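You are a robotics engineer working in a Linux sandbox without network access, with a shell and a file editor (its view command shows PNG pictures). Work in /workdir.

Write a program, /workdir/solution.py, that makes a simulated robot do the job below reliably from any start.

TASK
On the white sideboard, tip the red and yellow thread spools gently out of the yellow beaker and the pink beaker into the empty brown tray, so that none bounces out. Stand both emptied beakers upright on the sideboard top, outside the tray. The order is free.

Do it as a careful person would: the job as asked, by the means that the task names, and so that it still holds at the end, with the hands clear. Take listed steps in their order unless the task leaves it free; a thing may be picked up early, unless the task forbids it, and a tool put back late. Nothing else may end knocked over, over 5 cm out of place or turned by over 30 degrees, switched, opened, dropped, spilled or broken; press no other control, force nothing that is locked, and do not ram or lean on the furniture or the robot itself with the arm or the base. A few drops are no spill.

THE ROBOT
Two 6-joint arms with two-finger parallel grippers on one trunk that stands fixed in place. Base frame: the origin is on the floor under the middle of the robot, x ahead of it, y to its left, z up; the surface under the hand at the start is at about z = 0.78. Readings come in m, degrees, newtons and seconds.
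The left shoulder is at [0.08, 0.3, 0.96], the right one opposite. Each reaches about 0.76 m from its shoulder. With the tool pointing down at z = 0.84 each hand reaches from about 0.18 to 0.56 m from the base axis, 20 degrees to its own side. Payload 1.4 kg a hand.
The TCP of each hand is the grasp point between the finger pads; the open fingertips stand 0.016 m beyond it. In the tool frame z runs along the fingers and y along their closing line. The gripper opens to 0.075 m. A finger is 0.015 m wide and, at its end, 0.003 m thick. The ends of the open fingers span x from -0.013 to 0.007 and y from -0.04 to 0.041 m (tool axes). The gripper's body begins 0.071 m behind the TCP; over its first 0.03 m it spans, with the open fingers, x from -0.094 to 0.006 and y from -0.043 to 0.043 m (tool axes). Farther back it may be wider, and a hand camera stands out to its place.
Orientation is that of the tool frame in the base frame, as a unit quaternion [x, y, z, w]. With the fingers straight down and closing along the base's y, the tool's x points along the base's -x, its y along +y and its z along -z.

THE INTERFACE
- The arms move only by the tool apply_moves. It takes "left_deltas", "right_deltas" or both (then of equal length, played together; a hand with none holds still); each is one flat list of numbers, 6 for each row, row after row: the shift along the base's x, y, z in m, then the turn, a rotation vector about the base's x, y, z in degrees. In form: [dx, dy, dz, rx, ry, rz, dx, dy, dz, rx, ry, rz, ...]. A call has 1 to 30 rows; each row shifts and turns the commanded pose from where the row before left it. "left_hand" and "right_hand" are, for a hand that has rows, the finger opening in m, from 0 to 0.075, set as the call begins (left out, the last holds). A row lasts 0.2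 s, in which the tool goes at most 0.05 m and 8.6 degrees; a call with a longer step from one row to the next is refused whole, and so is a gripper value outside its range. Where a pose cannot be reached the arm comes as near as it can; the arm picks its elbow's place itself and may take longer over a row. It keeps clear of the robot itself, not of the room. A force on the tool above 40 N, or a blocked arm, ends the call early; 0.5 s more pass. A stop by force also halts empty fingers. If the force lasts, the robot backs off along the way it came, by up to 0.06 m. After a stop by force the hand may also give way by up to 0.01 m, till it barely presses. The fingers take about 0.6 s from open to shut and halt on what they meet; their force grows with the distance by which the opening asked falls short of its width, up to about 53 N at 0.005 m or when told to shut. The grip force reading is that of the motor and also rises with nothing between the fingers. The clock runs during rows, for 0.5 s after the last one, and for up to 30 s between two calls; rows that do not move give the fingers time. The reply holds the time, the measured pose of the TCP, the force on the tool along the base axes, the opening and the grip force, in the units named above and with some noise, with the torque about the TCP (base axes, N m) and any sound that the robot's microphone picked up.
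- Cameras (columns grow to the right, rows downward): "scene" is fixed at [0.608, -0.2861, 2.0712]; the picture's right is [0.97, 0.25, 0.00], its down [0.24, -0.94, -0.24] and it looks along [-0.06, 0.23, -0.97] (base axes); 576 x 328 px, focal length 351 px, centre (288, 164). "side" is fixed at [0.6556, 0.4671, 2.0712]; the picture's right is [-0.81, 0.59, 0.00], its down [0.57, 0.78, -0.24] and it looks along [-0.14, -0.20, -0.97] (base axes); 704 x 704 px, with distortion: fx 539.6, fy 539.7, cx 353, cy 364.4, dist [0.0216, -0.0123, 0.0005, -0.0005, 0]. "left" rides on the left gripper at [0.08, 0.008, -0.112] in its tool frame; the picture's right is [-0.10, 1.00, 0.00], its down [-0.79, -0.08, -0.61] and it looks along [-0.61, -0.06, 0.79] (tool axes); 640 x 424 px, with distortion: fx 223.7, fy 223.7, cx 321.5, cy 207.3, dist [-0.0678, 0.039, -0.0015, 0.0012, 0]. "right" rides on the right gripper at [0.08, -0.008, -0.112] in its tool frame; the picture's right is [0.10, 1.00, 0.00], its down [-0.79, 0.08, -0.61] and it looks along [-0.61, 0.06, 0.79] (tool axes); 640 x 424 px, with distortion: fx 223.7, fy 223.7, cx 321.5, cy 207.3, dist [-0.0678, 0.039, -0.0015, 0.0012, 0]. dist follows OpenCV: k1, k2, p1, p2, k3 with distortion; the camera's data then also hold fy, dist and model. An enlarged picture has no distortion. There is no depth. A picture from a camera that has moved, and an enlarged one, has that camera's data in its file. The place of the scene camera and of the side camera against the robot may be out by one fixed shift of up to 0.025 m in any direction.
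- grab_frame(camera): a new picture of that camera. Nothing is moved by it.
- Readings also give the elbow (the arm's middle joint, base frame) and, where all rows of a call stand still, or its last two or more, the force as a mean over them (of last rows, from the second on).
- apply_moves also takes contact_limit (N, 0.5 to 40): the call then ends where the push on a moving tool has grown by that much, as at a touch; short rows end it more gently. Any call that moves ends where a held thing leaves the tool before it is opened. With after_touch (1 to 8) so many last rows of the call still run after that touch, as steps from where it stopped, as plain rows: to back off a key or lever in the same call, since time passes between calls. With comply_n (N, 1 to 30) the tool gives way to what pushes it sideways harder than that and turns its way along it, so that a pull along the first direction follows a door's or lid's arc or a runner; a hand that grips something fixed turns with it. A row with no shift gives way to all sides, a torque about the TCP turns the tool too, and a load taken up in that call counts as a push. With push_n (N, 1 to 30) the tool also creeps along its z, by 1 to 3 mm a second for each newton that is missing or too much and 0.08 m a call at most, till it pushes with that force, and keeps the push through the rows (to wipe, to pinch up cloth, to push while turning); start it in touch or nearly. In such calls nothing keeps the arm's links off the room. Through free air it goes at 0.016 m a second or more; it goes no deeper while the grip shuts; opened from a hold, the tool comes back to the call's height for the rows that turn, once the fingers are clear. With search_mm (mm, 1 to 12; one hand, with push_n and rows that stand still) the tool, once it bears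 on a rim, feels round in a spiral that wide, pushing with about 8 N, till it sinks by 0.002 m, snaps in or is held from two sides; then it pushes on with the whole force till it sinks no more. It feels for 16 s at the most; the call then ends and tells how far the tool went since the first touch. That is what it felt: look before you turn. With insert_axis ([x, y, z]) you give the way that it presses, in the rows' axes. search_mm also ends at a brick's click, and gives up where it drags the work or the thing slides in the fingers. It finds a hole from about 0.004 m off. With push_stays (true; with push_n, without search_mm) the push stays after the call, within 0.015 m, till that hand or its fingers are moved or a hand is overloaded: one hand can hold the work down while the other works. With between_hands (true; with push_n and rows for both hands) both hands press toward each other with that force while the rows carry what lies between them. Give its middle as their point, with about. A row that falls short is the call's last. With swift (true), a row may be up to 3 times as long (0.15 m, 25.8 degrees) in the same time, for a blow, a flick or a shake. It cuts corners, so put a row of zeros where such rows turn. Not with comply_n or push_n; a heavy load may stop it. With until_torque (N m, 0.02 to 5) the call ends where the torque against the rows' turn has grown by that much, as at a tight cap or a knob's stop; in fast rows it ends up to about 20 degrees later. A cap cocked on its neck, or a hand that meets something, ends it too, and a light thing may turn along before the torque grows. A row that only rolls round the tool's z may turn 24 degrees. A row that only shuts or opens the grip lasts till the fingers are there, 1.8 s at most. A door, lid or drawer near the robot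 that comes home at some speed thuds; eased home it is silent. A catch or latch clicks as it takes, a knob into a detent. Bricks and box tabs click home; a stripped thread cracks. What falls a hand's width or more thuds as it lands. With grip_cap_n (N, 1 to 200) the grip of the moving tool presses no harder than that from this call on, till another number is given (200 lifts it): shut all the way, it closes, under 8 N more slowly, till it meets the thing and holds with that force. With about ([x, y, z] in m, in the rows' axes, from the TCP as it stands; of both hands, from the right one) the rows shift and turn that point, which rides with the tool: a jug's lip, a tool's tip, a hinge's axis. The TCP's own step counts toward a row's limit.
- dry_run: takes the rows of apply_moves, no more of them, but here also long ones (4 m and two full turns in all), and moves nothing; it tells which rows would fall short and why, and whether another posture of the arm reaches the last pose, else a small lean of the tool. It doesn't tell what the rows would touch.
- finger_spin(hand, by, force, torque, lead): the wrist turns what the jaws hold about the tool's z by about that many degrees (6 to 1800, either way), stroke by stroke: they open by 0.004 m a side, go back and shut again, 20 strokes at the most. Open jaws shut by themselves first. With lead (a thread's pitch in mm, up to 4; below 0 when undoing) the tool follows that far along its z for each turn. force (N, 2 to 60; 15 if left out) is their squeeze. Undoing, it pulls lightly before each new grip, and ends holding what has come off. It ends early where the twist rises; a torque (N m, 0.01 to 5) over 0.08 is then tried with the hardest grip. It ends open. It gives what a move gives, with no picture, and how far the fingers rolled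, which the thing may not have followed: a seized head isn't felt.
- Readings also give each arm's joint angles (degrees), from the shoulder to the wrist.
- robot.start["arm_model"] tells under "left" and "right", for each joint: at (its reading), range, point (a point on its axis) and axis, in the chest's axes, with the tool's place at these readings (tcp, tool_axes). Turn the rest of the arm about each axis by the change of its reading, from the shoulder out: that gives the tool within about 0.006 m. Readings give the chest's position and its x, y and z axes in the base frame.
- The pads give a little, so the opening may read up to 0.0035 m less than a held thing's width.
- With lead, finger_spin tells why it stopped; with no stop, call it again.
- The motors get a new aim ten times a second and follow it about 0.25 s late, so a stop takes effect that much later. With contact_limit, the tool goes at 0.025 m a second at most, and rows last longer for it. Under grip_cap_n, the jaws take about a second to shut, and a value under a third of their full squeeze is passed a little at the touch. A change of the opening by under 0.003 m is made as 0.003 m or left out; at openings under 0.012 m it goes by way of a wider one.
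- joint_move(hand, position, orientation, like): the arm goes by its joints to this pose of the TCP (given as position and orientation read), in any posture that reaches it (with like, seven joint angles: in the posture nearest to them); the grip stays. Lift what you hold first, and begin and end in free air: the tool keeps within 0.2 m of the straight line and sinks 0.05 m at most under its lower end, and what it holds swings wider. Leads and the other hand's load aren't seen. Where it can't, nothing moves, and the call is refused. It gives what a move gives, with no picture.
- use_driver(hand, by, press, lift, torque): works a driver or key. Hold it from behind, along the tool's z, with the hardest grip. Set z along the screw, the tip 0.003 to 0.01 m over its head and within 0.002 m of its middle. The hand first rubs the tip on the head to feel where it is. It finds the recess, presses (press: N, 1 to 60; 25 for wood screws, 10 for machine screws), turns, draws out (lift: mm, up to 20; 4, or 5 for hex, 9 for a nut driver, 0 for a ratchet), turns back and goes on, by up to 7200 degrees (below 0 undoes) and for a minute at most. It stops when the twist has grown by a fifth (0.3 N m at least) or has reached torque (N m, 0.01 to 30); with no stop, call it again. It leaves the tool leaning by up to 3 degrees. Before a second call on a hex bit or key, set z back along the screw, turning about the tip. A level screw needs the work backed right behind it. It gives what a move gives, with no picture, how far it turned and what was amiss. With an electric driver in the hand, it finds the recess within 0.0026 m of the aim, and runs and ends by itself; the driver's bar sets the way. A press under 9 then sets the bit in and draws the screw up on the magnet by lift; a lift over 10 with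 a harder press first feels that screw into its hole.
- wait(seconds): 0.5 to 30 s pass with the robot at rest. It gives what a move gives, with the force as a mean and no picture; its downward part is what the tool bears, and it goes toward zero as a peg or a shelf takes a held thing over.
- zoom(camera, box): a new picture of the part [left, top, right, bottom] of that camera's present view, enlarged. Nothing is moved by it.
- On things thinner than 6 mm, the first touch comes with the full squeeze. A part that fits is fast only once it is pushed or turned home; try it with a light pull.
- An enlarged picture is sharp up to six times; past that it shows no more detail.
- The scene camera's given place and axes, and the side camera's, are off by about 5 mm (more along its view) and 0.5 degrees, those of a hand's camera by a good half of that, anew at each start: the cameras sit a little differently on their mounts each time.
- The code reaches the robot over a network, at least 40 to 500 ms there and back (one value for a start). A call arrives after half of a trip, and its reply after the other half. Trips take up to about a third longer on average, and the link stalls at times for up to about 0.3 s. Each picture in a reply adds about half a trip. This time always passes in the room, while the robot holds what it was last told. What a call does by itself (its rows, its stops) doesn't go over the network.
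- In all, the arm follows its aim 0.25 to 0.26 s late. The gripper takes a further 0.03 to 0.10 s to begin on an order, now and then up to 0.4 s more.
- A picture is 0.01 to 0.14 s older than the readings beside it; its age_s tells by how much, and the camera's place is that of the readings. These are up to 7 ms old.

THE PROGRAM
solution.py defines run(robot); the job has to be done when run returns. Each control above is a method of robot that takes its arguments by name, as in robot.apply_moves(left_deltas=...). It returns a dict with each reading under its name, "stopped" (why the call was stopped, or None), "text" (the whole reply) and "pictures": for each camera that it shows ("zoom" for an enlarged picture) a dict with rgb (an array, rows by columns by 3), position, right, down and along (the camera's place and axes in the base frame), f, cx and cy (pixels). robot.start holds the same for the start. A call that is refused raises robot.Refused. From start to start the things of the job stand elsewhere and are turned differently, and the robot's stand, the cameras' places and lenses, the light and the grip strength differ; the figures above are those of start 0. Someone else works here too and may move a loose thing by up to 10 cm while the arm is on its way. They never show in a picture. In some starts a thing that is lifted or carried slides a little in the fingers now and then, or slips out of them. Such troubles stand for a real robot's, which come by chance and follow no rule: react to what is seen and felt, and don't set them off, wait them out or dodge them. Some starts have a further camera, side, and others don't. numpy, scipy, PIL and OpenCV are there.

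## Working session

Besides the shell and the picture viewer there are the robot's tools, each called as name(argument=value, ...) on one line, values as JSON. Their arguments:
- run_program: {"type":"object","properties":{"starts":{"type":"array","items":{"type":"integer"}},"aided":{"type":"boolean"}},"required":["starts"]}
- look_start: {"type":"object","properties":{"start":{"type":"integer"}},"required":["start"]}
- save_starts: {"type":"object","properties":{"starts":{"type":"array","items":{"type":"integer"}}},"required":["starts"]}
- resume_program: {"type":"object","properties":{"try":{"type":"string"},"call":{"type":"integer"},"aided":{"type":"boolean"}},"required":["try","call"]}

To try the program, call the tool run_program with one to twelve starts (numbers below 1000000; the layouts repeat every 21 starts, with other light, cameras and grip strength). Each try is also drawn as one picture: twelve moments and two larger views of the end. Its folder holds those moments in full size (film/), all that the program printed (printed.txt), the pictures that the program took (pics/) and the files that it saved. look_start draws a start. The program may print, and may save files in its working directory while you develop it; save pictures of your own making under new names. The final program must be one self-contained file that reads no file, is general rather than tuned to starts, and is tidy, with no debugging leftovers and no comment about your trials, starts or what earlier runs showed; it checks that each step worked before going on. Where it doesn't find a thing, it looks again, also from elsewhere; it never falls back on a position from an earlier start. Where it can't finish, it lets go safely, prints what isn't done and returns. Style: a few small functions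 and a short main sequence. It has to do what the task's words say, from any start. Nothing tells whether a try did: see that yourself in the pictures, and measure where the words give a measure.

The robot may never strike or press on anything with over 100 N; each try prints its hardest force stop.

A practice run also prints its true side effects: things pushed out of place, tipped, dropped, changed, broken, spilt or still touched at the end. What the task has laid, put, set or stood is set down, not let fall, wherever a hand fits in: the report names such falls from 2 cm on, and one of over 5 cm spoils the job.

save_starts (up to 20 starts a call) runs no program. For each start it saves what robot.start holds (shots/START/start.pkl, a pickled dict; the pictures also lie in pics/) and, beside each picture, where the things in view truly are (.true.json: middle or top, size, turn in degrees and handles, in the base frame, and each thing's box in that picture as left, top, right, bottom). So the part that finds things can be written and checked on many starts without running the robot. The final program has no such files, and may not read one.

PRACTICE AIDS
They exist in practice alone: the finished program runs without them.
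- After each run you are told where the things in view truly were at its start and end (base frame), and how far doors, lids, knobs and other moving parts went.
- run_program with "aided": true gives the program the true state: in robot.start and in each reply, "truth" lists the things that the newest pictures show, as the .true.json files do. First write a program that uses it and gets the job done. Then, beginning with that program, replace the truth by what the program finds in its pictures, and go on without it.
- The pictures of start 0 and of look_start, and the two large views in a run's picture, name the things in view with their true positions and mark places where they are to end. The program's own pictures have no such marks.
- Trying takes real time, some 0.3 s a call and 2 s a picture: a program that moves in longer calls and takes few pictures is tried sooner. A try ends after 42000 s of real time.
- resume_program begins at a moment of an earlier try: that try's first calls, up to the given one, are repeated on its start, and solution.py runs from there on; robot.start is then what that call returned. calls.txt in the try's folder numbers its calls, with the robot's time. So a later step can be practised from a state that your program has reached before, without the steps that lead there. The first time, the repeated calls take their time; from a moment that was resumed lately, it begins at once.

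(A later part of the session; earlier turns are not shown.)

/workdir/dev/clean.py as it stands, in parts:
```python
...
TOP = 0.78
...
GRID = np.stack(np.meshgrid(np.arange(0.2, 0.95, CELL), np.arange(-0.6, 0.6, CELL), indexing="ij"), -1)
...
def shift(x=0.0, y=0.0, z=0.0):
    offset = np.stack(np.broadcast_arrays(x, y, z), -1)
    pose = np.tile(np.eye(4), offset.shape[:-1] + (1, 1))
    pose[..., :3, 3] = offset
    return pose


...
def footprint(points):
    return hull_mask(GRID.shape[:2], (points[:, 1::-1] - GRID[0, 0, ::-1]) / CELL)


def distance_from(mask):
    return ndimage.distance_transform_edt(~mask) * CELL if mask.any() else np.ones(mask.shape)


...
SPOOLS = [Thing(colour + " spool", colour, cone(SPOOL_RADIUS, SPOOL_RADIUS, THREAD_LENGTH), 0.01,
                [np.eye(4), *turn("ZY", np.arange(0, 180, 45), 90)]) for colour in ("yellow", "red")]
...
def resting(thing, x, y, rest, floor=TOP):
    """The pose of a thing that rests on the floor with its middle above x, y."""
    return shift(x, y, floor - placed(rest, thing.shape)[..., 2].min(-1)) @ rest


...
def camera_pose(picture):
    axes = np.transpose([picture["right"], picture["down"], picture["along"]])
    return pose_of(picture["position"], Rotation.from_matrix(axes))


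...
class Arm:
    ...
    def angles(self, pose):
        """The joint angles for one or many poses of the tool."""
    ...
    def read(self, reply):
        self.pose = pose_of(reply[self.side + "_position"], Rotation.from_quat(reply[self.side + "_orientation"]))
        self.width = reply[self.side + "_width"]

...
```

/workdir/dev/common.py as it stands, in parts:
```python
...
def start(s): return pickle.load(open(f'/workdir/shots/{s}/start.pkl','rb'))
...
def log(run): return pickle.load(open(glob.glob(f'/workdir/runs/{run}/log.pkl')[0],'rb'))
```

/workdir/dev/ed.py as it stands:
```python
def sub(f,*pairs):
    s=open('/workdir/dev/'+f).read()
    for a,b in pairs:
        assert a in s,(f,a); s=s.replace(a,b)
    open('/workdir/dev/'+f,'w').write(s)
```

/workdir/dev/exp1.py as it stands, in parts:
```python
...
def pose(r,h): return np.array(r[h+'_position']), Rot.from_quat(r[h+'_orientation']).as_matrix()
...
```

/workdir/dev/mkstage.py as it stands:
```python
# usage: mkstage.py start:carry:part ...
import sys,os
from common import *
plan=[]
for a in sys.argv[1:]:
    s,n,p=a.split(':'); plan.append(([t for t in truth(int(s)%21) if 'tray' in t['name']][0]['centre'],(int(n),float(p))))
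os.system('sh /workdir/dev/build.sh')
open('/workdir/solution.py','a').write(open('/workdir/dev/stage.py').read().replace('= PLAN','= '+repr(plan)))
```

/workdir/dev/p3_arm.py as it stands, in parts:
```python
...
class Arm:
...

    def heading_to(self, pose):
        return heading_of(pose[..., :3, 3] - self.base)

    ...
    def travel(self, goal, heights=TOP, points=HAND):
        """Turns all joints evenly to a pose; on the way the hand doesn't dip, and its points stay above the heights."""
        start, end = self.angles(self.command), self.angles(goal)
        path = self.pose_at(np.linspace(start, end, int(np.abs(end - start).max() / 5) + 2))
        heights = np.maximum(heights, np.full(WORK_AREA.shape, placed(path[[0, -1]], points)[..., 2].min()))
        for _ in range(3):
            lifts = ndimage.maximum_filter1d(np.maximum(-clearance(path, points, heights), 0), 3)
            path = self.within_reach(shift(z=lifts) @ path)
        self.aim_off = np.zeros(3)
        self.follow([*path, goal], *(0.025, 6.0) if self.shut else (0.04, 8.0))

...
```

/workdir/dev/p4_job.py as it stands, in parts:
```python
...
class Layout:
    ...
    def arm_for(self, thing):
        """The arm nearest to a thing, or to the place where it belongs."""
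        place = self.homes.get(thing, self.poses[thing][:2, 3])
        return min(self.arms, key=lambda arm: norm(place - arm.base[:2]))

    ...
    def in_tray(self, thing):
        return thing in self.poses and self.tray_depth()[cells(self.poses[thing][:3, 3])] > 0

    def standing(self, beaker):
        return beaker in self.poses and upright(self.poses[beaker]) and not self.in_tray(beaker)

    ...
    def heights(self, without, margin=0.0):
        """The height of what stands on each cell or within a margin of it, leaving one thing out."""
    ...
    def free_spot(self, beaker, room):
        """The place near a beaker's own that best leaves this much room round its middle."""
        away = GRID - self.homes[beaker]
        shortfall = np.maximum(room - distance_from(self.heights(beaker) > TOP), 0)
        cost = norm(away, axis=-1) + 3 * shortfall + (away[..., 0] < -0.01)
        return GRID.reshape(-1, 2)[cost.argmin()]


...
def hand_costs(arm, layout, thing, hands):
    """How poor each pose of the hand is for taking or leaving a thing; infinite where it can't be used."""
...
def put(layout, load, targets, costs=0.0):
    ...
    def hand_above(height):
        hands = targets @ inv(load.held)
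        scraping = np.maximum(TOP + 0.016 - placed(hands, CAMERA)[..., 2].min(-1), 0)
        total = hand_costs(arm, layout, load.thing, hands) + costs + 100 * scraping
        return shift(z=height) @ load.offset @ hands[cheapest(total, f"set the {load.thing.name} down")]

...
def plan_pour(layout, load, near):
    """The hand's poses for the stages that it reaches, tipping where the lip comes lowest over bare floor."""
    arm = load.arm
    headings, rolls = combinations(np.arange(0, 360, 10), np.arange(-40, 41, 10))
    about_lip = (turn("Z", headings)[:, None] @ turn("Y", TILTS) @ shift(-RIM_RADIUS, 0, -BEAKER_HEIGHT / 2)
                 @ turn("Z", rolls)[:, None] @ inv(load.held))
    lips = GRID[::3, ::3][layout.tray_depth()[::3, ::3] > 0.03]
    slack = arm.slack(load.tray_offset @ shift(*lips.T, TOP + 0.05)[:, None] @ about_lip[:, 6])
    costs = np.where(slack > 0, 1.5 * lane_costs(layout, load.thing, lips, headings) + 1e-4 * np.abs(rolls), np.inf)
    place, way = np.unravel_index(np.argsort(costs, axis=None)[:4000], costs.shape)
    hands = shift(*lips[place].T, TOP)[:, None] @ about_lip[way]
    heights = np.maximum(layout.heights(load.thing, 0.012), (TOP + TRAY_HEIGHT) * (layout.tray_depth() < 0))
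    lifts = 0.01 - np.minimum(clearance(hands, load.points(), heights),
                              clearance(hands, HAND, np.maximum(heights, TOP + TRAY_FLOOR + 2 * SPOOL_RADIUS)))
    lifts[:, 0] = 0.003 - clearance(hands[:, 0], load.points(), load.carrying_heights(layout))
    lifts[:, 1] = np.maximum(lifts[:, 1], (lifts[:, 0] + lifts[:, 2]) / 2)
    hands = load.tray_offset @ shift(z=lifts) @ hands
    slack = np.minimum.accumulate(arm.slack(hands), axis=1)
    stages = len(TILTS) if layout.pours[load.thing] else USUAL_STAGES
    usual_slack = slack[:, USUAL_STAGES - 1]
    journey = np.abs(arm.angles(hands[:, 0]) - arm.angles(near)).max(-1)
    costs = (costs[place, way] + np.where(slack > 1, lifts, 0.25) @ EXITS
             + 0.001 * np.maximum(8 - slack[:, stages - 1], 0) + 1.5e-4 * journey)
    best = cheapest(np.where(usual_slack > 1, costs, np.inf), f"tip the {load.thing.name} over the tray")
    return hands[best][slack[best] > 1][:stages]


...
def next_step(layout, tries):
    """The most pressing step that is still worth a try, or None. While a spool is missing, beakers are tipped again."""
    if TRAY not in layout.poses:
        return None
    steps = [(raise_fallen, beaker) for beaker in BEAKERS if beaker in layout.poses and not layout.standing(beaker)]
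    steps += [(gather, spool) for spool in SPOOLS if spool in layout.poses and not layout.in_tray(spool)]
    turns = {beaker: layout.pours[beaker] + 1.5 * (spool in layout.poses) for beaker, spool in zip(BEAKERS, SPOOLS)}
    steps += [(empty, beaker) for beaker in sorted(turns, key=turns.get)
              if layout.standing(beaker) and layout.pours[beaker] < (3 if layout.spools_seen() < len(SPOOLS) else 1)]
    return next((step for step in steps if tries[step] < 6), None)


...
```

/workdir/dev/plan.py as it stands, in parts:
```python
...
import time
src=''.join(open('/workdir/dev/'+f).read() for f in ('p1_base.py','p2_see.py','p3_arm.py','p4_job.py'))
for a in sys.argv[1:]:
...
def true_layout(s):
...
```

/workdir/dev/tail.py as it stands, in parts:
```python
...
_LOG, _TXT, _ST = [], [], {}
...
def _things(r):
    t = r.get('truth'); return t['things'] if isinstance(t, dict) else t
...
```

run_program(starts=[26,31,32,33,23,28], aided=true)

```text
start 26: the program ran to its end; ended at 273 s after 120 calls; force stops 0; side effects: none; picture: runs/017_start26/film.png
truly, at the start (base frame, m): plastic beaker middle [0.52, -0.3, 0.823], turned 0.0 degrees; catch-all tray middle [0.518, -0.083, 0.8], turned -79.0 degrees; thread spool middle [0.52, -0.3, 0.809], turned 0.0 degrees; sideboard top top [0.652, -0.005, 0.78], turned -90.0 degrees; plastic beaker middle [0.52, 0.2, 0.823], turned 0.0 degrees; thread spool middle [0.52, 0.2, 0.809], turned 0.0 degrees; hand sanitiser bottle middle [0.41, -0.545, 0.83], turned -60.0 degrees; toothbrush middle [0.451, 0.36, 0.787], turned -30.0 degrees; hand wipes pack middle [0.505, 0.47, 0.85], turned -15.0 degrees; baby wipes pack middle [0.505, 0.47, 0.807], turned 160.0 degrees; baby oil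 bottle middle [0.6, -0.52, 0.868], turned 0.0 degrees; ballpoint pen middle [0.45, 0.587, 0.784], turned 5.0 degrees; cotton pads pack middle [0.695, 0.412, 0.825], turned -5.0 degrees; carved money toad middle [0.735, 0.3, 0.845], turned 0.0 degrees; tape roll middle [0.71, 0.1, 0.792], turned 0.0 degrees; sideboard far door middle [0.403, 0.405, 0.48], turned to 0.0 degrees (shut 0.0, open 100.0)
truly, at the end (base frame, m): plastic beaker middle [0.529, -0.314, 0.823], turned -1.0 degrees; catch-all tray middle [0.518, -0.083, 0.8], turned -79.0 degrees; thread spool middle [0.5, -0.072, 0.808], turned 172.0 degrees; sideboard top top [0.652, -0.005, 0.78], turned -90.0 degrees; plastic beaker middle [0.56, 0.15, 0.823], turned -61.0 degrees; thread spool middle [0.484, -0.125, 0.798], turned 119.0 degrees; hand sanitiser bottle middle [0.41, -0.545, 0.83], turned -60.0 degrees; ballpoint pen middle [0.45, 0.587, 0.784], turned 5.0 degrees; hand wipes pack middle [0.505, 0.47, 0.85], turned -15.0 degrees
truly, parts that move: sideboard far door turns from 0 (shut) to 100 (open) degrees: 0 at the start, 0 to 0 on the way, 0 at the end; sideboard near door turns from 0 (shut) to 100 (open) degrees: 0 at the start, 0 to 0 on the way, 0 at the end; sideboard top drawer slides from 0 (shut) to 363 (open) mm: 0 at the start, 0 to 0 on the way, 0 at the end; sideboard second drawer slides from 0 (shut) to 363 (open) mm: 0 at the start, 0 to 0 on the way, 0 at the end
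staged drop
Done: both spools are in the tray, both beakers stand.

start 31: the program ran to its end; ended at 304 s after 139 calls; force stops 0; side effects: none; picture: runs/017_start31/film.png
truly, at the start (base frame, m): plastic beaker middle [0.52, -0.2, 0.823], turned 0.0 degrees; catch-all tray middle [0.511, 0.023, 0.8], turned -95.0 degrees; thread spool middle [0.52, -0.2, 0.809], turned 0.0 degrees; sideboard top top [0.652, 0.095, 0.78], turned -90.0 degrees; plastic beaker middle [0.52, 0.3, 0.823], turned 0.0 degrees; thread spool middle [0.52, 0.3, 0.809], turned 0.0 degrees; hand sanitiser bottle middle [0.41, -0.445, 0.83], turned -60.0 degrees; toothbrush middle [0.451, 0.46, 0.787], turned -30.0 degrees; baby oil bottle middle [0.6, -0.42, 0.868], turned 0.0 degrees; hand wipes pack middle [0.505, 0.57, 0.85], turned -15.0 degrees; baby wipes pack middle [0.505, 0.57, 0.807], turned 160.0 degrees; sticky notes pack middle [0.549, -0.021, 0.795], turned -5.0 degrees; tape roll middle [0.71, 0.2, 0.792], turned 0.0 degrees; carved money toad middle [0.735, 0.4, 0.845], turned 0.0 degrees; card wallet case middle [0.73, -0.42, 0.791], turned 0.0 degrees; cotton pads pack middle [0.695, 0.512, 0.825], turned -5.0 degrees
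truly, at the end (base frame, m): plastic beaker middle [0.539, -0.196, 0.823], turned 84.0 degrees; catch-all tray middle [0.511, 0.023, 0.8], turned -95.0 degrees; thread spool middle [0.476, -0.092, 0.798], turned -157.0 degrees; sideboard top top [0.652, 0.095, 0.78], turned -90.0 degrees; plastic beaker middle [0.527, 0.303, 0.823], turned 4.0 degrees; thread spool middle [0.484, 0.139, 0.798], turned 162.0 degrees; hand sanitiser bottle middle [0.41, -0.445, 0.83], turned -60.0 degrees; toothbrush middle [0.451, 0.46, 0.787], turned -30.0 degrees; ballpoint pen middle [0.45, 0.687, 0.784], turned 5.0 degrees; hand wipes pack middle [0.505, 0.57, 0.85], turned -15.0 degrees
truly, parts that move: sideboard near door turns from 0 (shut) to 100 (open) degrees: 0 at the start, 0 to 0 on the way, 0 at the end; sideboard top drawer slides from 0 (shut) to 363 (open) mm: 0 at the start, 0 to 0 on the way, 0 at the end; sideboard second drawer slides from 0 (shut) to 363 (open) mm: 0 at the start, 0 to 0 on the way, 0 at the end
staged drop
the right arm was stopped: out of reach
Done: both spools are in the tray, both beakers stand.

start 32: the program ran to its end; ended at 291 s after 123 calls; force stops 0; side effects: none; picture: runs/017_start32/film.png
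truly, at the start (base frame, m): plastic beaker middle [0.52, -0.2, 0.823], turned 0.0 degrees; catch-all tray middle [0.545, -0.047, 0.8], turned 3.0 degrees; thread spool middle [0.52, -0.2, 0.809], turned 0.0 degrees; sideboard top top [0.652, 0.095, 0.78], turned -90.0 degrees; plastic beaker middle [0.52, 0.3, 0.823], turned 0.0 degrees; thread spool middle [0.52, 0.3, 0.809], turned 0.0 degrees; hand sanitiser bottle middle [0.41, -0.445, 0.83], turned -60.0 degrees; toothbrush middle [0.451, 0.46, 0.787], turned -30.0 degrees; baby oil bottle middle [0.6, -0.42, 0.868], turned 0.0 degrees; hand wipes pack middle [0.505, 0.57, 0.85], turned -15.0 degrees; baby wipes pack middle [0.505, 0.57, 0.807], turned 160.0 degrees; tape roll middle [0.71, 0.2, 0.792], turned 0.0 degrees; carved money toad middle [0.735, 0.4, 0.845], turned 0.0 degrees; sticky notes pack middle [0.583, -0.003, 0.795], turned 93.0 degrees; card wallet case middle [0.73, -0.42, 0.791], turned 0.0 degrees; cotton pads pack middle [0.695, 0.512, 0.825], turned -5.0 degrees
truly, at the end (base frame, m): plastic beaker middle [0.528, -0.225, 0.823], turned 7.0 degrees; catch-all tray middle [0.545, -0.047, 0.8], turned 3.0 degrees; thread spool middle [0.496, -0.069, 0.798], turned -121.0 degrees; sideboard top top [0.652, 0.095, 0.78], turned -90.0 degrees; plastic beaker middle [0.53, 0.299, 0.823], turned -2.0 degrees; thread spool middle [0.647, 0.293, 0.794], turned -4.0 degrees; hand sanitiser bottle middle [0.41, -0.445, 0.83], turned -60.0 degrees; toothbrush middle [0.451, 0.46, 0.787], turned -30.0 degrees; hand wipes pack middle [0.505, 0.57, 0.85], turned -15.0 degrees; ballpoint pen middle [0.45, 0.687, 0.784], turned 5.0 degrees; baby wipes pack middle [0.505, 0.57, 0.807], turned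 160.0 degrees
truly, parts that move: sideboard near door turns from 0 (shut) to 100 (open) degrees: 0 at the start, 0 to 0 on the way, 0 at the end; sideboard top drawer slides from 0 (shut) to 363 (open) mm: 0 at the start, 0 to 0 on the way, 0 at the end
there is no way to grip the yellow spool
there is no way to grip the yellow spool
there is no way to grip the yellow spool
there is no way to grip the yellow spool
there is no way to grip the yellow spool
there is no way to grip the yellow spool
Not done: the yellow spool was not seen in the tray

start 33: the program ran to its end; ended at 352 s after 155 calls; force stops 0; side effects: none; picture: runs/017_start33/film.png
truly, at the start (base frame, m): plastic beaker middle [0.57, -0.25, 0.823], turned 0.0 degrees; catch-all tray middle [0.531, -0.039, 0.8], turned -89.0 degrees; thread spool middle [0.57, -0.25, 0.809], turned 0.0 degrees; sideboard top top [0.702, 0.045, 0.78], turned -90.0 degrees; plastic beaker middle [0.57, 0.25, 0.823], turned 0.0 degrees; thread spool middle [0.57, 0.25, 0.809], turned 0.0 degrees; toothbrush middle [0.501, 0.41, 0.787], turned -30.0 degrees; hand sanitiser bottle middle [0.46, -0.495, 0.83], turned -60.0 degrees; hand wipes pack middle [0.555, 0.52, 0.85], turned -15.0 degrees; baby wipes pack middle [0.555, 0.52, 0.807], turned 160.0 degrees; sticky notes pack middle [0.573, -0.079, 0.795], turned 1.0 degrees; baby oil bottle middle [0.65, -0.47, 0.868], turned 0.0 degrees; ballpoint pen middle [0.5, 0.637, 0.784], turned 5.0 degrees; cotton pads pack middle [0.745, 0.462, 0.825], turned -5.0 degrees; carved money toad middle [0.785, 0.35, 0.845], turned 0.0 degrees; tape roll middle [0.76, 0.15, 0.792], turned 0.0 degrees
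truly, at the end (base frame, m): plastic beaker middle [0.593, -0.242, 0.823], turned 63.0 degrees; catch-all tray middle [0.519, -0.017, 0.8], turned -92.0 degrees; thread spool middle [0.479, -0.13, 0.809], turned 137.0 degrees; sideboard top top [0.702, 0.045, 0.78], turned -90.0 degrees; plastic beaker middle [0.577, 0.248, 0.823], turned -8.0 degrees; thread spool middle [0.45, 0.106, 0.798], turned -2.0 degrees; hand sanitiser bottle middle [0.46, -0.495, 0.83], turned -60.0 degrees
truly, parts that move: sideboard near door turns from 0 (shut) to 100 (open) degrees: 0 at the start, 0 to 0 on the way, 0 at the end; sideboard top drawer slides from 0 (shut) to 363 (open) mm: 0 at the start, 0 to 0 on the way, 0 at the end; sideboard second drawer slides from 0 (shut) to 363 (open) mm: 0 at the start, 0 to 0 on the way, 0 at the end
staged drop
the hand has not reached the yellow beaker
the right arm was stopped: stopped in row 7 (right hand): the held thing left the tool; the commanded pose is now the measured one
the hand has not reached the yellow beaker
Done: both spools are in the tray, both beakers stand.

start 23: the program ran to its end; ended at 401 s after 164 calls; force stops 0; side effects: none; picture: runs/017_start23/film.png
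truly, at the start (base frame, m): plastic beaker middle [0.57, -0.3, 0.823], turned 0.0 degrees; catch-all tray middle [0.563, -0.041, 0.8], turned 80.0 degrees; thread spool middle [0.57, -0.3, 0.809], turned 0.0 degrees; sideboard top top [0.702, -0.005, 0.78], turned -90.0 degrees; plastic beaker middle [0.57, 0.2, 0.823], turned 0.0 degrees; thread spool middle [0.57, 0.2, 0.809], turned 0.0 degrees; toothbrush middle [0.501, 0.36, 0.787], turned -30.0 degrees; hand sanitiser bottle middle [0.46, -0.545, 0.83], turned -60.0 degrees; hand wipes pack middle [0.555, 0.47, 0.85], turned -15.0 degrees; baby wipes pack middle [0.555, 0.47, 0.807], turned 160.0 degrees; ballpoint pen middle [0.5, 0.587, 0.784], turned 5.0 degrees; sticky notes pack middle [0.528, 0.005, 0.795], turned 170.0 degrees; baby oil bottle middle [0.65, -0.52, 0.868], turned 0.0 degrees; cotton pads pack middle [0.745, 0.412, 0.825], turned -5.0 degrees; carved money toad middle [0.785, 0.3, 0.845], turned 0.0 degrees; sideboard far door middle [0.453, 0.405, 0.48], turned to 0.0 degrees (shut 0.0, open 100.0)
truly, at the end (base frame, m): plastic beaker middle [0.58, -0.3, 0.823], turned -1.0 degrees; catch-all tray middle [0.564, -0.036, 0.8], turned 79.0 degrees; thread spool middle [0.514, -0.16, 0.809], turned 128.0 degrees; sideboard top top [0.702, -0.005, 0.78], turned -90.0 degrees; plastic beaker middle [0.572, 0.21, 0.823], turned 38.0 degrees; thread spool middle [0.578, -0.102, 0.798], turned -149.0 degrees; hand sanitiser bottle middle [0.46, -0.545, 0.83], turned -60.0 degrees
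truly, parts that move: sideboard far door turns from 0 (shut) to 100 (open) degrees: 0 at the start, 0 to 0 on the way, 0 at the end; sideboard top drawer slides from 0 (shut) to 363 (open) mm: 0 at the start, 0 to 0 on the way, 0 at the end; sideboard second drawer slides from 0 (shut) to 363 (open) mm: 0 at the start, 0 to 0 on the way, 0 at the end; sideboard near door turns from 0 (shut) to 100 (open) degrees: 0 at the start, 0 to 0 on the way, 0 at the end
staged drop
the left arm was stopped: out of reach
Done: both spools are in the tray, both beakers stand.

start 28: the program ran to its end; ended at 342 s after 150 calls; force stops 0; side effects: none; picture: runs/017_start28/film.png
truly, at the start (base frame, m): plastic beaker middle [0.52, -0.3, 0.823], turned 0.0 degrees; catch-all tray middle [0.511, -0.037, 0.8], turned 88.0 degrees; thread spool middle [0.52, -0.3, 0.809], turned 0.0 degrees; sideboard top top [0.652, -0.005, 0.78], turned -90.0 degrees; plastic beaker middle [0.52, 0.2, 0.823], turned 0.0 degrees; thread spool middle [0.52, 0.2, 0.809], turned 0.0 degrees; hand sanitiser bottle middle [0.41, -0.545, 0.83], turned -60.0 degrees; toothbrush middle [0.451, 0.36, 0.787], turned -30.0 degrees; hand wipes pack middle [0.505, 0.47, 0.85], turned -15.0 degrees; baby wipes pack middle [0.505, 0.47, 0.807], turned 160.0 degrees; baby oil bottle middle [0.6, -0.52, 0.868], turned 0.0 degrees; ballpoint pen middle [0.45, 0.587, 0.784], turned 5.0 degrees; sticky notes pack middle [0.47, 0.004, 0.795], turned 178.0 degrees; cotton pads pack middle [0.695, 0.412, 0.825], turned -5.0 degrees; carved money toad middle [0.735, 0.3, 0.845], turned 0.0 degrees; tape roll middle [0.71, 0.1, 0.792], turned 0.0 degrees
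truly, at the end (base frame, m): plastic beaker middle [0.535, -0.302, 0.823], turned 1.0 degrees; catch-all tray middle [0.511, -0.037, 0.8], turned 88.0 degrees; thread spool middle [0.528, -0.079, 0.809], turned -78.0 degrees; sideboard top top [0.652, -0.005, 0.78], turned -90.0 degrees; plastic beaker middle [0.553, 0.192, 0.823], turned -1.0 degrees; thread spool middle [0.619, 0.192, 0.794], turned -39.0 degrees; hand sanitiser bottle middle [0.41, -0.545, 0.83], turned -60.0 degrees; ballpoint pen middle [0.45, 0.587, 0.784], turned 5.0 degrees
truly, parts that move: sideboard near door turns from 0 (shut) to 100 (open) degrees: 0 at the start, 0 to 0 on the way, 0 at the end; sideboard top drawer slides from 0 (shut) to 363 (open) mm: 0 at the start, 0 to 0 on the way, 0 at the end; sideboard second drawer slides from 0 (shut) to 363 (open) mm: 0 at the start, 0 to 0 on the way, 0 at the end
there is no way to grip the yellow spool
there is no way to grip the yellow spool
there is no way to grip the yellow spool
there is no way to grip the yellow spool
there is no way to grip the yellow spool
there is no way to grip the yellow spool
Not done: the yellow spool was not seen in the tray
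```

```bash
cd /workdir/dev; python3 brief.py 017; grep -v "^ *tip\|fixed_views\|spool end" ../runs/017_start28/log.txt | cut -c1-150 | sed -n 1,200p | grep -n -A6 "^gather" | head -40; grep -v "^ *tip\|fixed_views\|spool end" ../runs/017_start33/log.txt | cut -c1-170 | grep -A75 STAGED | head -100
```

```text
23 eP rP rP eP eY | lip61 ; out114@60 off[-2,0,-3] lag1 ; out113@42 off[-10,-9,0] lag1 | low 27,18,26,24 tray 0.94,0.95,0.98 ck  
     TROUBLE in empty staged drop
     MOVED call 44 catch-all tray [1, 5, 0]
     TROUBLE in raise_fallen the left arm was stopped: out of reach
26 eP eP eY | lip45 ; out113@40 off[1,7,14] lag9 ; out113@31 off[-7,-1,3] lag9 | low 26,24 tray 0.92,0.94,0.90 ck  
     TROUBLE in empty staged drop
28 eP gY gY gY gY gY gY eY | out102@36 off[-46,108,-43] lag0 ; out115@40 off[14,-1,0] lag4 | low 5,24 tray 0.99,0.94 ck  
     TROUBLE in gather there is no way to grip the yellow spool
     TROUBLE in gather there is no way to grip the yellow spool
     TROUBLE in gather there is no way to grip the yellow spool
     TROUBLE in gather there is no way to grip the yellow spool
     TROUBLE in gather there is no way to grip the yellow spool
     TROUBLE in gather there is no way to grip the yellow spool
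31 eP eY rY eY | out115@40 off[-17,-7,10] lag7 ; lip45 ; out113@41 off[4,0,-2] lag1 | low 22,61,24 tray 1.00,0.98,1.00 ck  
     TROUBLE in empty staged drop
     TROUBLE in raise_fallen the right arm was stopped: out of reach
32 eP gY gY gY gY gY gY eY | out104@42 off[-117,248,-44] lag-13 ; out116@37 off[-2,10,-4] lag0 | low 27,23 tray 0.99,0.97 ck  
     TROUBLE in gather there is no way to grip the yellow spool
     TROUBLE in gather there is no way to grip the yellow spool
     TROUBLE in gather there is no way to grip the yellow spool
     TROUBLE in gather there is no way to grip the yellow spool
     TROUBLE in gather there is no way to grip the yellow spool
     TROUBLE in gather there is no way to grip the yellow spool
33 eP eY rY rY rY rY | out110@46 off[2,-5,-7] lag3 ; out115@47 off[12,-1,-7] lag0 | low 27,8 tray 0.97,0.97 ck  
     TROUBLE in empty staged drop
     MOVED call 93 catch-all tray [-1, 7, 0]
     TROUBLE in raise_fallen the hand has not reached the yellow beaker
     MOVED call 107 catch-all tray [-1, 4, 0]
     MOVED call 108 catch-all tray [3, 1, 0]
     STOP call 109 stopped in row 7 (right hand): the held thing left the tool; the commanded pose is now the measu
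     MOVED call 109 catch-all tray [-6, -1, 0]
     TROUBLE in take the right arm was stopped: stopped in row 7 (right hand): the held thing left the tool; the co
     TROUBLE in raise_fallen the right arm was stopped: stopped in row 7 (right hand): the held thing left the tool
     MOVED call 125 catch-all tray [-1, 7, 0]
     TROUBLE in raise_fallen the hand has not reached the yellow beaker
     MOVED call 139 catch-all tray [-3, 5, 8]
     MOVED call 140 catch-all tray [1, 0, -8]
30:gather yellow spool c 46
31-  #16 c52 left look/examine yellow spool 1.04 [599, 185, 780] tilt 93 err [-20, -7, -14] true tilt 90
32-take yellow spool c 52
33-  TROUBLE in take there is no way to grip the yellow spool
34-  TROUBLE in gather there is no way to grip the yellow spool
35-let_go c 52
36-let_go c 54
--
38:gather yellow spool c 56
39-  #21 c62 left look/examine yellow spool 1.01 [600, 182, 777] tilt 92 err [-19, -10, -17] true tilt 90
40-take yellow spool c 62
41-  TROUBLE in take there is no way to grip the yellow spool
42-  TROUBLE in gather there is no way to grip the yellow spool
43-let_go c 62
44-let_go c 64
--
46:gather yellow spool c 66
47-  #26 c72 left look/examine yellow spool 1.08 [599, 184, 779] tilt 93 err [-20, -8, -15] true tilt 90
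48-take yellow spool c 72
49-  TROUBLE in take there is no way to grip the yellow spool
50-  TROUBLE in gather there is no way to grip the yellow spool
51-let_go c 72
52-let_go c 74
--
54:gather yellow spool c 76
55-  #31 c82 left look/examine yellow spool 1.00 [600, 182, 777] tilt 93 err [-19, -10, -17] true tilt 90
56-take yellow spool c 82
57-  TROUBLE in take there is no way to grip the yellow spool
58-  TROUBLE in gather there is no way to grip the yellow spool
59-let_go c 82
60-let_go c 84
--
62:gather yellow spool c 86
63-  #36 c92 left look/examine yellow spool 1.02 [598, 185, 780] tilt 93 err [-21, -7, -14] true tilt 90
64-take yellow spool c 92
65-  TROUBLE in take there is no way to grip the yellow spool
66-  TROUBLE in gather there is no way to grip the yellow spool
67-let_go c 92
68-let_go c 94
--
  STAGED drop [('plastic beaker', [464, -60, 815], 85), ('thread spool', [499, -153, 809], 180), ('plastic beaker', [577, 248, 823], 0), ('thread spool', [529, 80, 798], 
  TROUBLE in empty staged drop
let_go c 77
let_go c 77
  #23 c83 scene tray_in/note_things brown tray 0.75 [542, -52, 800] tilt 0 err [11, -13, 0] true tilt 0
  #23 c83 scene tray_in/note_things yellow beaker 0.98 [474, -76, 813] tilt 85 err [10, -16, -2] true tilt 85
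  #23 c83 scene tray_in/note_things yellow spool 0.77 [537, 66, 794] tilt 90 err [8, -14, -4] true tilt 90
raise_fallen yellow beaker c 83
  #24 c85 right look/examine yellow beaker 0.64 [495, -40, 820] tilt 86 err [31, 20, 5] true tilt 85
take yellow beaker c 85
  #25 c87 right look/take yellow beaker 1.00 [473, -52, 823] tilt 84 err [9, 8, 8] true tilt 85
  glide 1,0,-3 0,0,-2
  #26 c90 right look/take yellow beaker 1.01 [466, -50, 822] tilt 82 err [2, 10, 7] true tilt 85
  glide 1,0,11
  #27 c92 right look/take yellow beaker 0.93 [462, -47, 818] tilt 86 err [-3, 13, 3] true tilt 85
  MOVED call 93 catch-all tray [-1, 7, 0]
  MOVED call 93 sticky notes pack [-1, 7, 0]
  glide 3,3,15
  TROUBLE in take the hand has not reached the yellow beaker
  TROUBLE in raise_fallen the hand has not reached the yellow beaker
let_go c 93
let_go c 93
  #29 c97 scene tray_in/note_things brown tray 0.74 [540, -44, 800] tilt 0 err [11, -12, 0] true tilt 0
  #29 c97 scene tray_in/note_things yellow beaker 0.99 [473, -71, 813] tilt 85 err [9, -15, -2] true tilt 85
  #29 c97 scene tray_in/note_things yellow spool 0.77 [537, 73, 794] tilt 90 err [8, -14, -4] true tilt 90
raise_fallen yellow beaker c 97
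  #30 c99 right look/examine yellow beaker 0.64 [491, -36, 822] tilt 86 err [27, 20, 7] true tilt 85
take yellow beaker c 99
  #31 c101 right look/take yellow beaker 1.00 [472, -47, 825] tilt 84 err [8, 9, 10] true tilt 85
  glide 1,1,-1 0,0,-3
  #32 c104 right look/take yellow beaker 1.03 [466, -46, 822] tilt 83 err [2, 10, 7] true tilt 85
  glide 1,0,10
  #33 c106 right look/take yellow beaker 0.94 [462, -42, 819] tilt 85 err [-2, 14, 4] true tilt 85
  MOVED call 107 catch-all tray [-1, 4, 0]
  MOVED call 107 sticky notes pack [-1, 4, 0]
  glide 3,1,8
  MOVED call 108 catch-all tray [3, 1, 0]
  STOP call 109 stopped in row 7 (right hand): the held thing left the tool; the commanded pose is now the measured one
  MOVED call 109 catch-all tray [-6, -1, 0]
  MOVED call 109 sticky notes pack [-5, 0, 0]
  TROUBLE in take the right arm was stopped: stopped in row 7 (right hand): the held thing left the tool; the commanded pose is now the measured one
  TROUBLE in raise_fallen the right arm was stopped: stopped in row 7 (right hand): the held thing left the tool; the commanded pose is now the measured one
let_go c 109
let_go c 109
  #35 c115 scene tray_in/note_things brown tray 0.76 [536, -40, 801] tilt 0 err [11, -12, 1] true tilt 0
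  #35 c115 scene tray_in/note_things yellow beaker 0.98 [470, -75, 813] tilt 85 err [9, -14, -1] true tilt 86
  #35 c115 scene tray_in/note_things yellow spool 0.78 [531, 78, 793] tilt 90 err [7, -14, -5] true tilt 90
  #35 c115 scene tray_in/note_things red spool 0.46 
raise_fallen yellow beaker c 115
  #36 c117 right look/examine yellow beaker 0.63 [492, -41, 818] tilt 87 err [31, 20, 4] true tilt 86
take yellow beaker c 117
  #37 c119 right look/take yellow beaker 0.99 [470, -54, 823] tilt 84 err [9, 7, 9] true tilt 86
  glide 0,0,-3 -1,0,-3
  #38 c122 right look/take yellow beaker 0.99 [461, -52, 822] tilt 80 err [0, 9, 8] true tilt 86
  glide 1,0,9
  #39 c124 right look/take yellow beaker 0.94 [458, -48, 816] tilt 85 err [-3, 13, 2] true tilt 86
  MOVED call 125 catch-all tray [-1, 7, 0]
  MOVED call 125 sticky notes pack [-2, 6, 0]
  glide 2,1,15
  TROUBLE in take the hand has not reached the yellow beaker
  TROUBLE in raise_fallen the hand has not reached the yellow beaker
let_go c 125
let_go c 125
  #41 c129 scene tray_in/note_things brown tray 0.76 [533, -34, 800] tilt 0 err [11, -12, 0] true tilt 0
  #41 c129 scene tray_in/note_things yellow beaker 0.96 [466, -70, 813] tilt 85 err [9, -15, -1] true tilt 86
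  #41 c129 scene tray_in/note_things yellow spool 0.78 [529, 83, 793] tilt 90 err [7, -15, -5] true tilt 90
raise_fallen yellow beaker c 129
  #42 c131 right look/examine yellow beaker 0.66 [487, -33, 819] tilt 87 err [30, 22, 5] true tilt 86
take yellow beaker c 131
  #43 c133 right look/take yellow beaker 0.99 [464, -46, 824] tilt 84 err [7, 9, 10] true tilt 86
  glide -2,-1,-5 -2,-1,-4
  #44 c136 right look/take yellow beaker 1.00 [457, -45, 822] tilt 81 err [0, 10, 8] true tilt 86
  glide 4,2,13
  #45 c138 right look/take yellow beaker 0.89 [455, -41, 817] tilt 85 err [-2, 14, 3] true tilt 86
  MOVED call 139 catch-all tray [-3, 5, 8]
  MOVED call 139 sticky notes pack [-4, 4, 12]
```

```bash
cd /workdir/dev && for s in 31 23; do grep -v "^ *tip\|fixed_views\|spool end" ../runs/017_start$s/log.txt | cut -c1-260 | grep -A32 STAGED; echo; done; grep -n "" ../runs/017_start31/calls.txt | sed -n 1,3p
```

```text
  STAGED drop [('plastic beaker', [453, -186, 810], 86), ('thread spool', [423, -188, 796], 93), ('plastic beaker', [527, 303, 823], 0), ('thread spool', [484, 139, 798], 90)]
  TROUBLE in pour staged drop
  TROUBLE in empty staged drop
let_go c 65
let_go c 65
  #21 c71 scene tray_in/note_things brown tray 0.79 [526, 1, 811] tilt 1 err [15, -22, 11] true tilt 0
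  #21 c71 scene tray_in/note_things yellow spool 0.81 [498, 108, 794] tilt 90 err [14, -31, -4] true tilt 90
raise_fallen yellow beaker c 71
  #22 c73 right look/examine yellow beaker 0.85 [458, -184, 815] tilt 84 err [5, 2, 5] true tilt 86
take yellow beaker c 73
  #23 c75 right look/take yellow beaker 0.83 [457, -182, 816] tilt 85 err [4, 4, 6] true tilt 86
  glide -1,2,-1 -1,1,-1
  #24 c78 right look/take yellow beaker 0.85 [457, -180, 814] tilt 86 err [4, 6, 4] true tilt 86
  glide -2,-2,0
  #25 c80 right look/take yellow beaker 0.76 [459, -179, 813] tilt 86 err [6, 7, 3] true tilt 86
  glide 0,-1,0
  #26 c84 right look/check yellow beaker 0.83 [456, -178, 884] tilt 84 err [7, 7, 4] true tilt 84
  held [15, 2, 18] [-82, 1] w 0.0646
put c 85
  #28 c88 right look/check yellow beaker 1.04 [532, -197, 895] tilt 2 err [1, 6, -2] true tilt 5
  held [15, 1, 19] [-81, 2] w 0.0646
  STOP SHORT call 89 ['right hand out of reach, approached as far as the arm can: row 6 (row 6: joint 6 at its end (1 is at the shoulder); short by 0.001 m and 4.0 degrees)']
  TROUBLE in put the right arm was stopped: out of reach
  TROUBLE in raise_fallen the right arm was stopped: out of reach
let_go c 89
let_go c 89
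  STOP call 92 stopped in row 23 (right hand): the force on the tool changed by as much as was asked; the commanded pose now lies on the row's line, as far along as the tool got
  lowered 61 force [1.4, 1.1, 0.5] w 0.0642
  #30 c98 scene tray_in/note_things brown tray 0.81 [527, 1, 810] tilt 1 err [16, -22, 10] true tilt 0
  #30 c98 scene tray_in/note_things yellow spool 0.81 [498, 108, 794] tilt 90 err [14, -31, -4] true tilt 90
empty yellow beaker c 98
sight_tray yellow beaker c 98
  plan at [460, -13] head -80 lip [40, 41, 41, 52, 63] slack 11

  STAGED drop [('plastic beaker', [570, -300, 823], 0), ('thread spool', [570, -300, 809], 0), ('plastic beaker', [535, 31, 835], 85), ('thread spool', [538, 30, 823], 90)]
  TROUBLE in pour staged drop
  TROUBLE in empty staged drop
let_go c 24
let_go c 28
  #9 c30 scene tray_in/note_things brown tray 0.96 [563, -32, 802] tilt 0 err [0, 9, 2] true tilt 0
  #9 c30 scene tray_in/note_things pink beaker 0.83 [540, 56, 813] tilt 85 err [5, 25, -22] true tilt 85
  #9 c30 scene tray_in/note_things yellow spool 0.71 [567, -12, 802] tilt 0 err [29, -42, -21] true tilt 90
raise_fallen pink beaker c 30
  #10 c32 left look/examine pink beaker 0.98 [535, 34, 832] tilt 85 err [0, 3, -3] true tilt 85
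take pink beaker c 32
  #11 c34 left look/take pink beaker 0.93 [536, 33, 836] tilt 84 err [1, 2, 1] true tilt 85
  glide 0,1,-9 0,0,-1
  #12 c37 left look/take pink beaker 0.97 [536, 31, 835] tilt 84 err [1, 0, 0] true tilt 85
  glide 3,2,16
  #13 c39 left look/take pink beaker 0.99 [536, 30, 833] tilt 84 err [1, -1, -2] true tilt 85
  glide 0,-2,4
  #14 c43 left look/check pink beaker 0.92 [513, 41, 859] tilt 87 err [0, 1, -4] true tilt 87
  held [16, 0, 30] [-22, 0] w 0.0654
put c 43
  MOVED call 44 catch-all tray [1, 5, 0]
  MOVED call 44 sticky notes pack [2, 6, 0]
  #15 c45 left look/check pink beaker 0.95 [561, 190, 890] tilt 83 err [2, 0, -3] true tilt 85
  held [16, -1, 30] [-24, 0] w 0.0651
  STOP SHORT call 46 ['left hand out of reach, approached as far as the arm can: row 5 (row 5: joint 4 at its end (1 is at the shoulder); short by 0.002 m and 4.0 degrees)']
  TROUBLE in put the left arm was stopped: out of reach
  TROUBLE in raise_fallen the left arm was stopped: out of reach
let_go c 46
  STOP call 49 stopped in row 2 (left hand): the force on the tool changed by as much as was asked; the commanded pose now lies on the row's line, as far along as the tool got
  lowered 27 force [0.5, 0.0, -0.4] w 0.0651
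let_go c 52
  #17 c54 scene tray_in/note_things brown tray 0.94 [563, -27, 804] tilt 0 err [-1, 9, 4] true tilt 0
raise_fallen pink beaker c 54

1:1 4.8 s apply_moves
2:2 9.6 s apply_moves
3:3 9.7 s zoom
```

```bash
cd /workdir/dev && cat > lim.py <<'EOF'
import sys; sys.argv=['x']
exec(open('plan.py').read().split("if __name__")[0])
np.set_printoptions(precision=1,suppress=True)
for run,i,side,s in (('017_start31',28,1,31),('017_start23',15,0,23)):
    arms,lay=true_layout(s); arm=arms[side]; e=log(run)[i]; P=camera_pose(e['pic'])@inv(arm.mount)
    print(arm.angles(P), arm.limits.T, start(s)['arm_model'][arm.side]['range'],start(s)['arm_model'][arm.side]['at'],sep='\n')
    for dz in (-0.025,-0.046,-0.07): print(dz,arm.angles(shift(z=dz)@P))
EOF
python3 lim.py; grep -h "SHORT" ../runs/*/log.txt | cut -c1-220
```

```text
[ 27.7 -43.4  53.   79.4 -33.3 -93.1]
[[-148.  -178.    10.   -74.2  -88.  -118. ]
 [ 173.    28.   161.2  101.8   88.   118. ]]
[[-148.0, 173.0], [-88.0, 118.0], [0.0, 0.0], [2.0, 175.0], [-88.0, 88.0], [2.0, 178.0], [-118.0, 118.0]]
[0.3, 26.81, 0.0, 93.27, 59.85, 90.39, -0.25]
-0.025 [ 27.7 -42.   56.3  74.7 -33.3 -93.1]
-0.046 [ 27.7 -40.5  58.5  70.9 -33.3 -93.1]
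-0.07 [ 27.7 -38.4  60.5  66.9 -33.3 -93.1]
[ -3.7 -35.3  33.1  83.7 -19.5 -50.7]
[[-173.  -178.    10.   -74.2  -88.  -118. ]
 [ 148.    28.   161.2  101.8   88.   118. ]]
[[-148.0, 173.0], [-88.0, 118.0], [0.0, 0.0], [2.0, 175.0], [-88.0, 88.0], [2.0, 178.0], [-118.0, 118.0]]
[0.27, 26.76, 0.0, 93.33, 59.94, 90.39, -0.29]
-0.025 [ -3.7 -35.2  38.6  78.1 -19.5 -50.7]
-0.046 [ -3.7 -34.6  42.1  73.8 -19.5 -50.7]
-0.07 [ -3.7 -33.3  45.2  69.4 -19.5 -50.7]
  STOP SHORT call 46 ['left hand out of reach, approached as far as the arm can: row 5 (row 5: joint 4 at its end (1 is at the shoulder); short by 0.002 m and 4.0 degrees)']
  STOP SHORT call 89 ['right hand out of reach, approached as far as the arm can: row 6 (row 6: joint 6 at its end (1 is at the shoulder); short by 0.001 m and 4.0 degrees)']
```

```bash
cd /workdir/dev && python3 - <<'EOF'
from ed import sub
sub('p4_job.py',('''        total = hand_costs(arm, layout, load.thing, hands) + costs + 100 * scraping
''','''        total = hand_costs(arm, layout, load.thing, hands) + costs + 100 * scraping + arm.journey(hands) / 100
'''),
('''    journey = np.abs(arm.angles(hands[:, 0]) - arm.angles(near)).max(-1)
''',''),
('''+ 1.5e-4 * journey)''','''+ 1.5e-4 * arm.journey(hands[:, 0], near))'''),
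('''        """The place near a beaker's own that best leaves this much room round its middle."""
        away = GRID - self.homes[beaker]
        shortfall = np.maximum(room - distance_from(self.heights(beaker) > TOP), 0)
''','''        """The place near a beaker's own that best leaves this much room round it, and the way to a spilled spool."""
        ways = [footprint(np.array([self.poses[spool][:3, 3], self.arm_for(spool).base])) for spool in self.spilled()]
        away = GRID - self.homes[beaker]
        shortfall = np.maximum(room - distance_from(np.any([self.heights(beaker) > TOP, *ways], axis=0)), 0)
'''),
('''    def standing(self, beaker):
''','''    def spilled(self):
        return [spool for spool in SPOOLS if spool in self.poses and not self.in_tray(spool)]

    def standing(self, beaker):
'''),
('''for spool in SPOOLS if spool in layout.poses and not layout.in_tray(spool)]''','''for spool in layout.spilled()]'''))
sub('p3_arm.py',('''    def heading_to(self, pose):
''','''    def journey(self, poses, start=None):
        """The widest turn of a joint on the way to each pose."""
        return np.abs(self.angles(poses) - self.angles(self.command if start is None else start)).max(-1)

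    def heading_to(self, pose):
'''),
('''np.linspace(start, end, int(np.abs(end - start).max() / 5) + 2)''','''np.linspace(start, end, int(self.journey(goal) / 5) + 2)'''))
s=open('stage.py').read()
if '_stand1' not in s:
    s+='''_stand1 = stand
def stand(layout, load):
    if _ST['scenario'][0] == 0 and not _ST.get('told'):
        _ST['told'] = True
        sp = [t for t in _things(_ST['reply']) if 'spool' in t['name'] and t['centre'][1] > 0.1]
        if sp: layout.poses[SPOOLS[0]] = resting(SPOOLS[0], *sp[0]['centre'][:2], np.eye(4))
    _stand1(layout, load)
'''
open('stage.py','w').write(s)
EOF
python3 res.py -v; python3 plan.py -q; python3 mkstage.py 32:0:0 28:0:0 31:4:0.2 23:1:0.3 25:0:0 30:0:0
```

```text
[(('top', '1'), 90), (('top', '2'), 55), (('tray', '1'), 14), (('tray', '2'), 9)] 59.71888041496277

mean lip 0.0436 max 0.0594
998 clean.py
```

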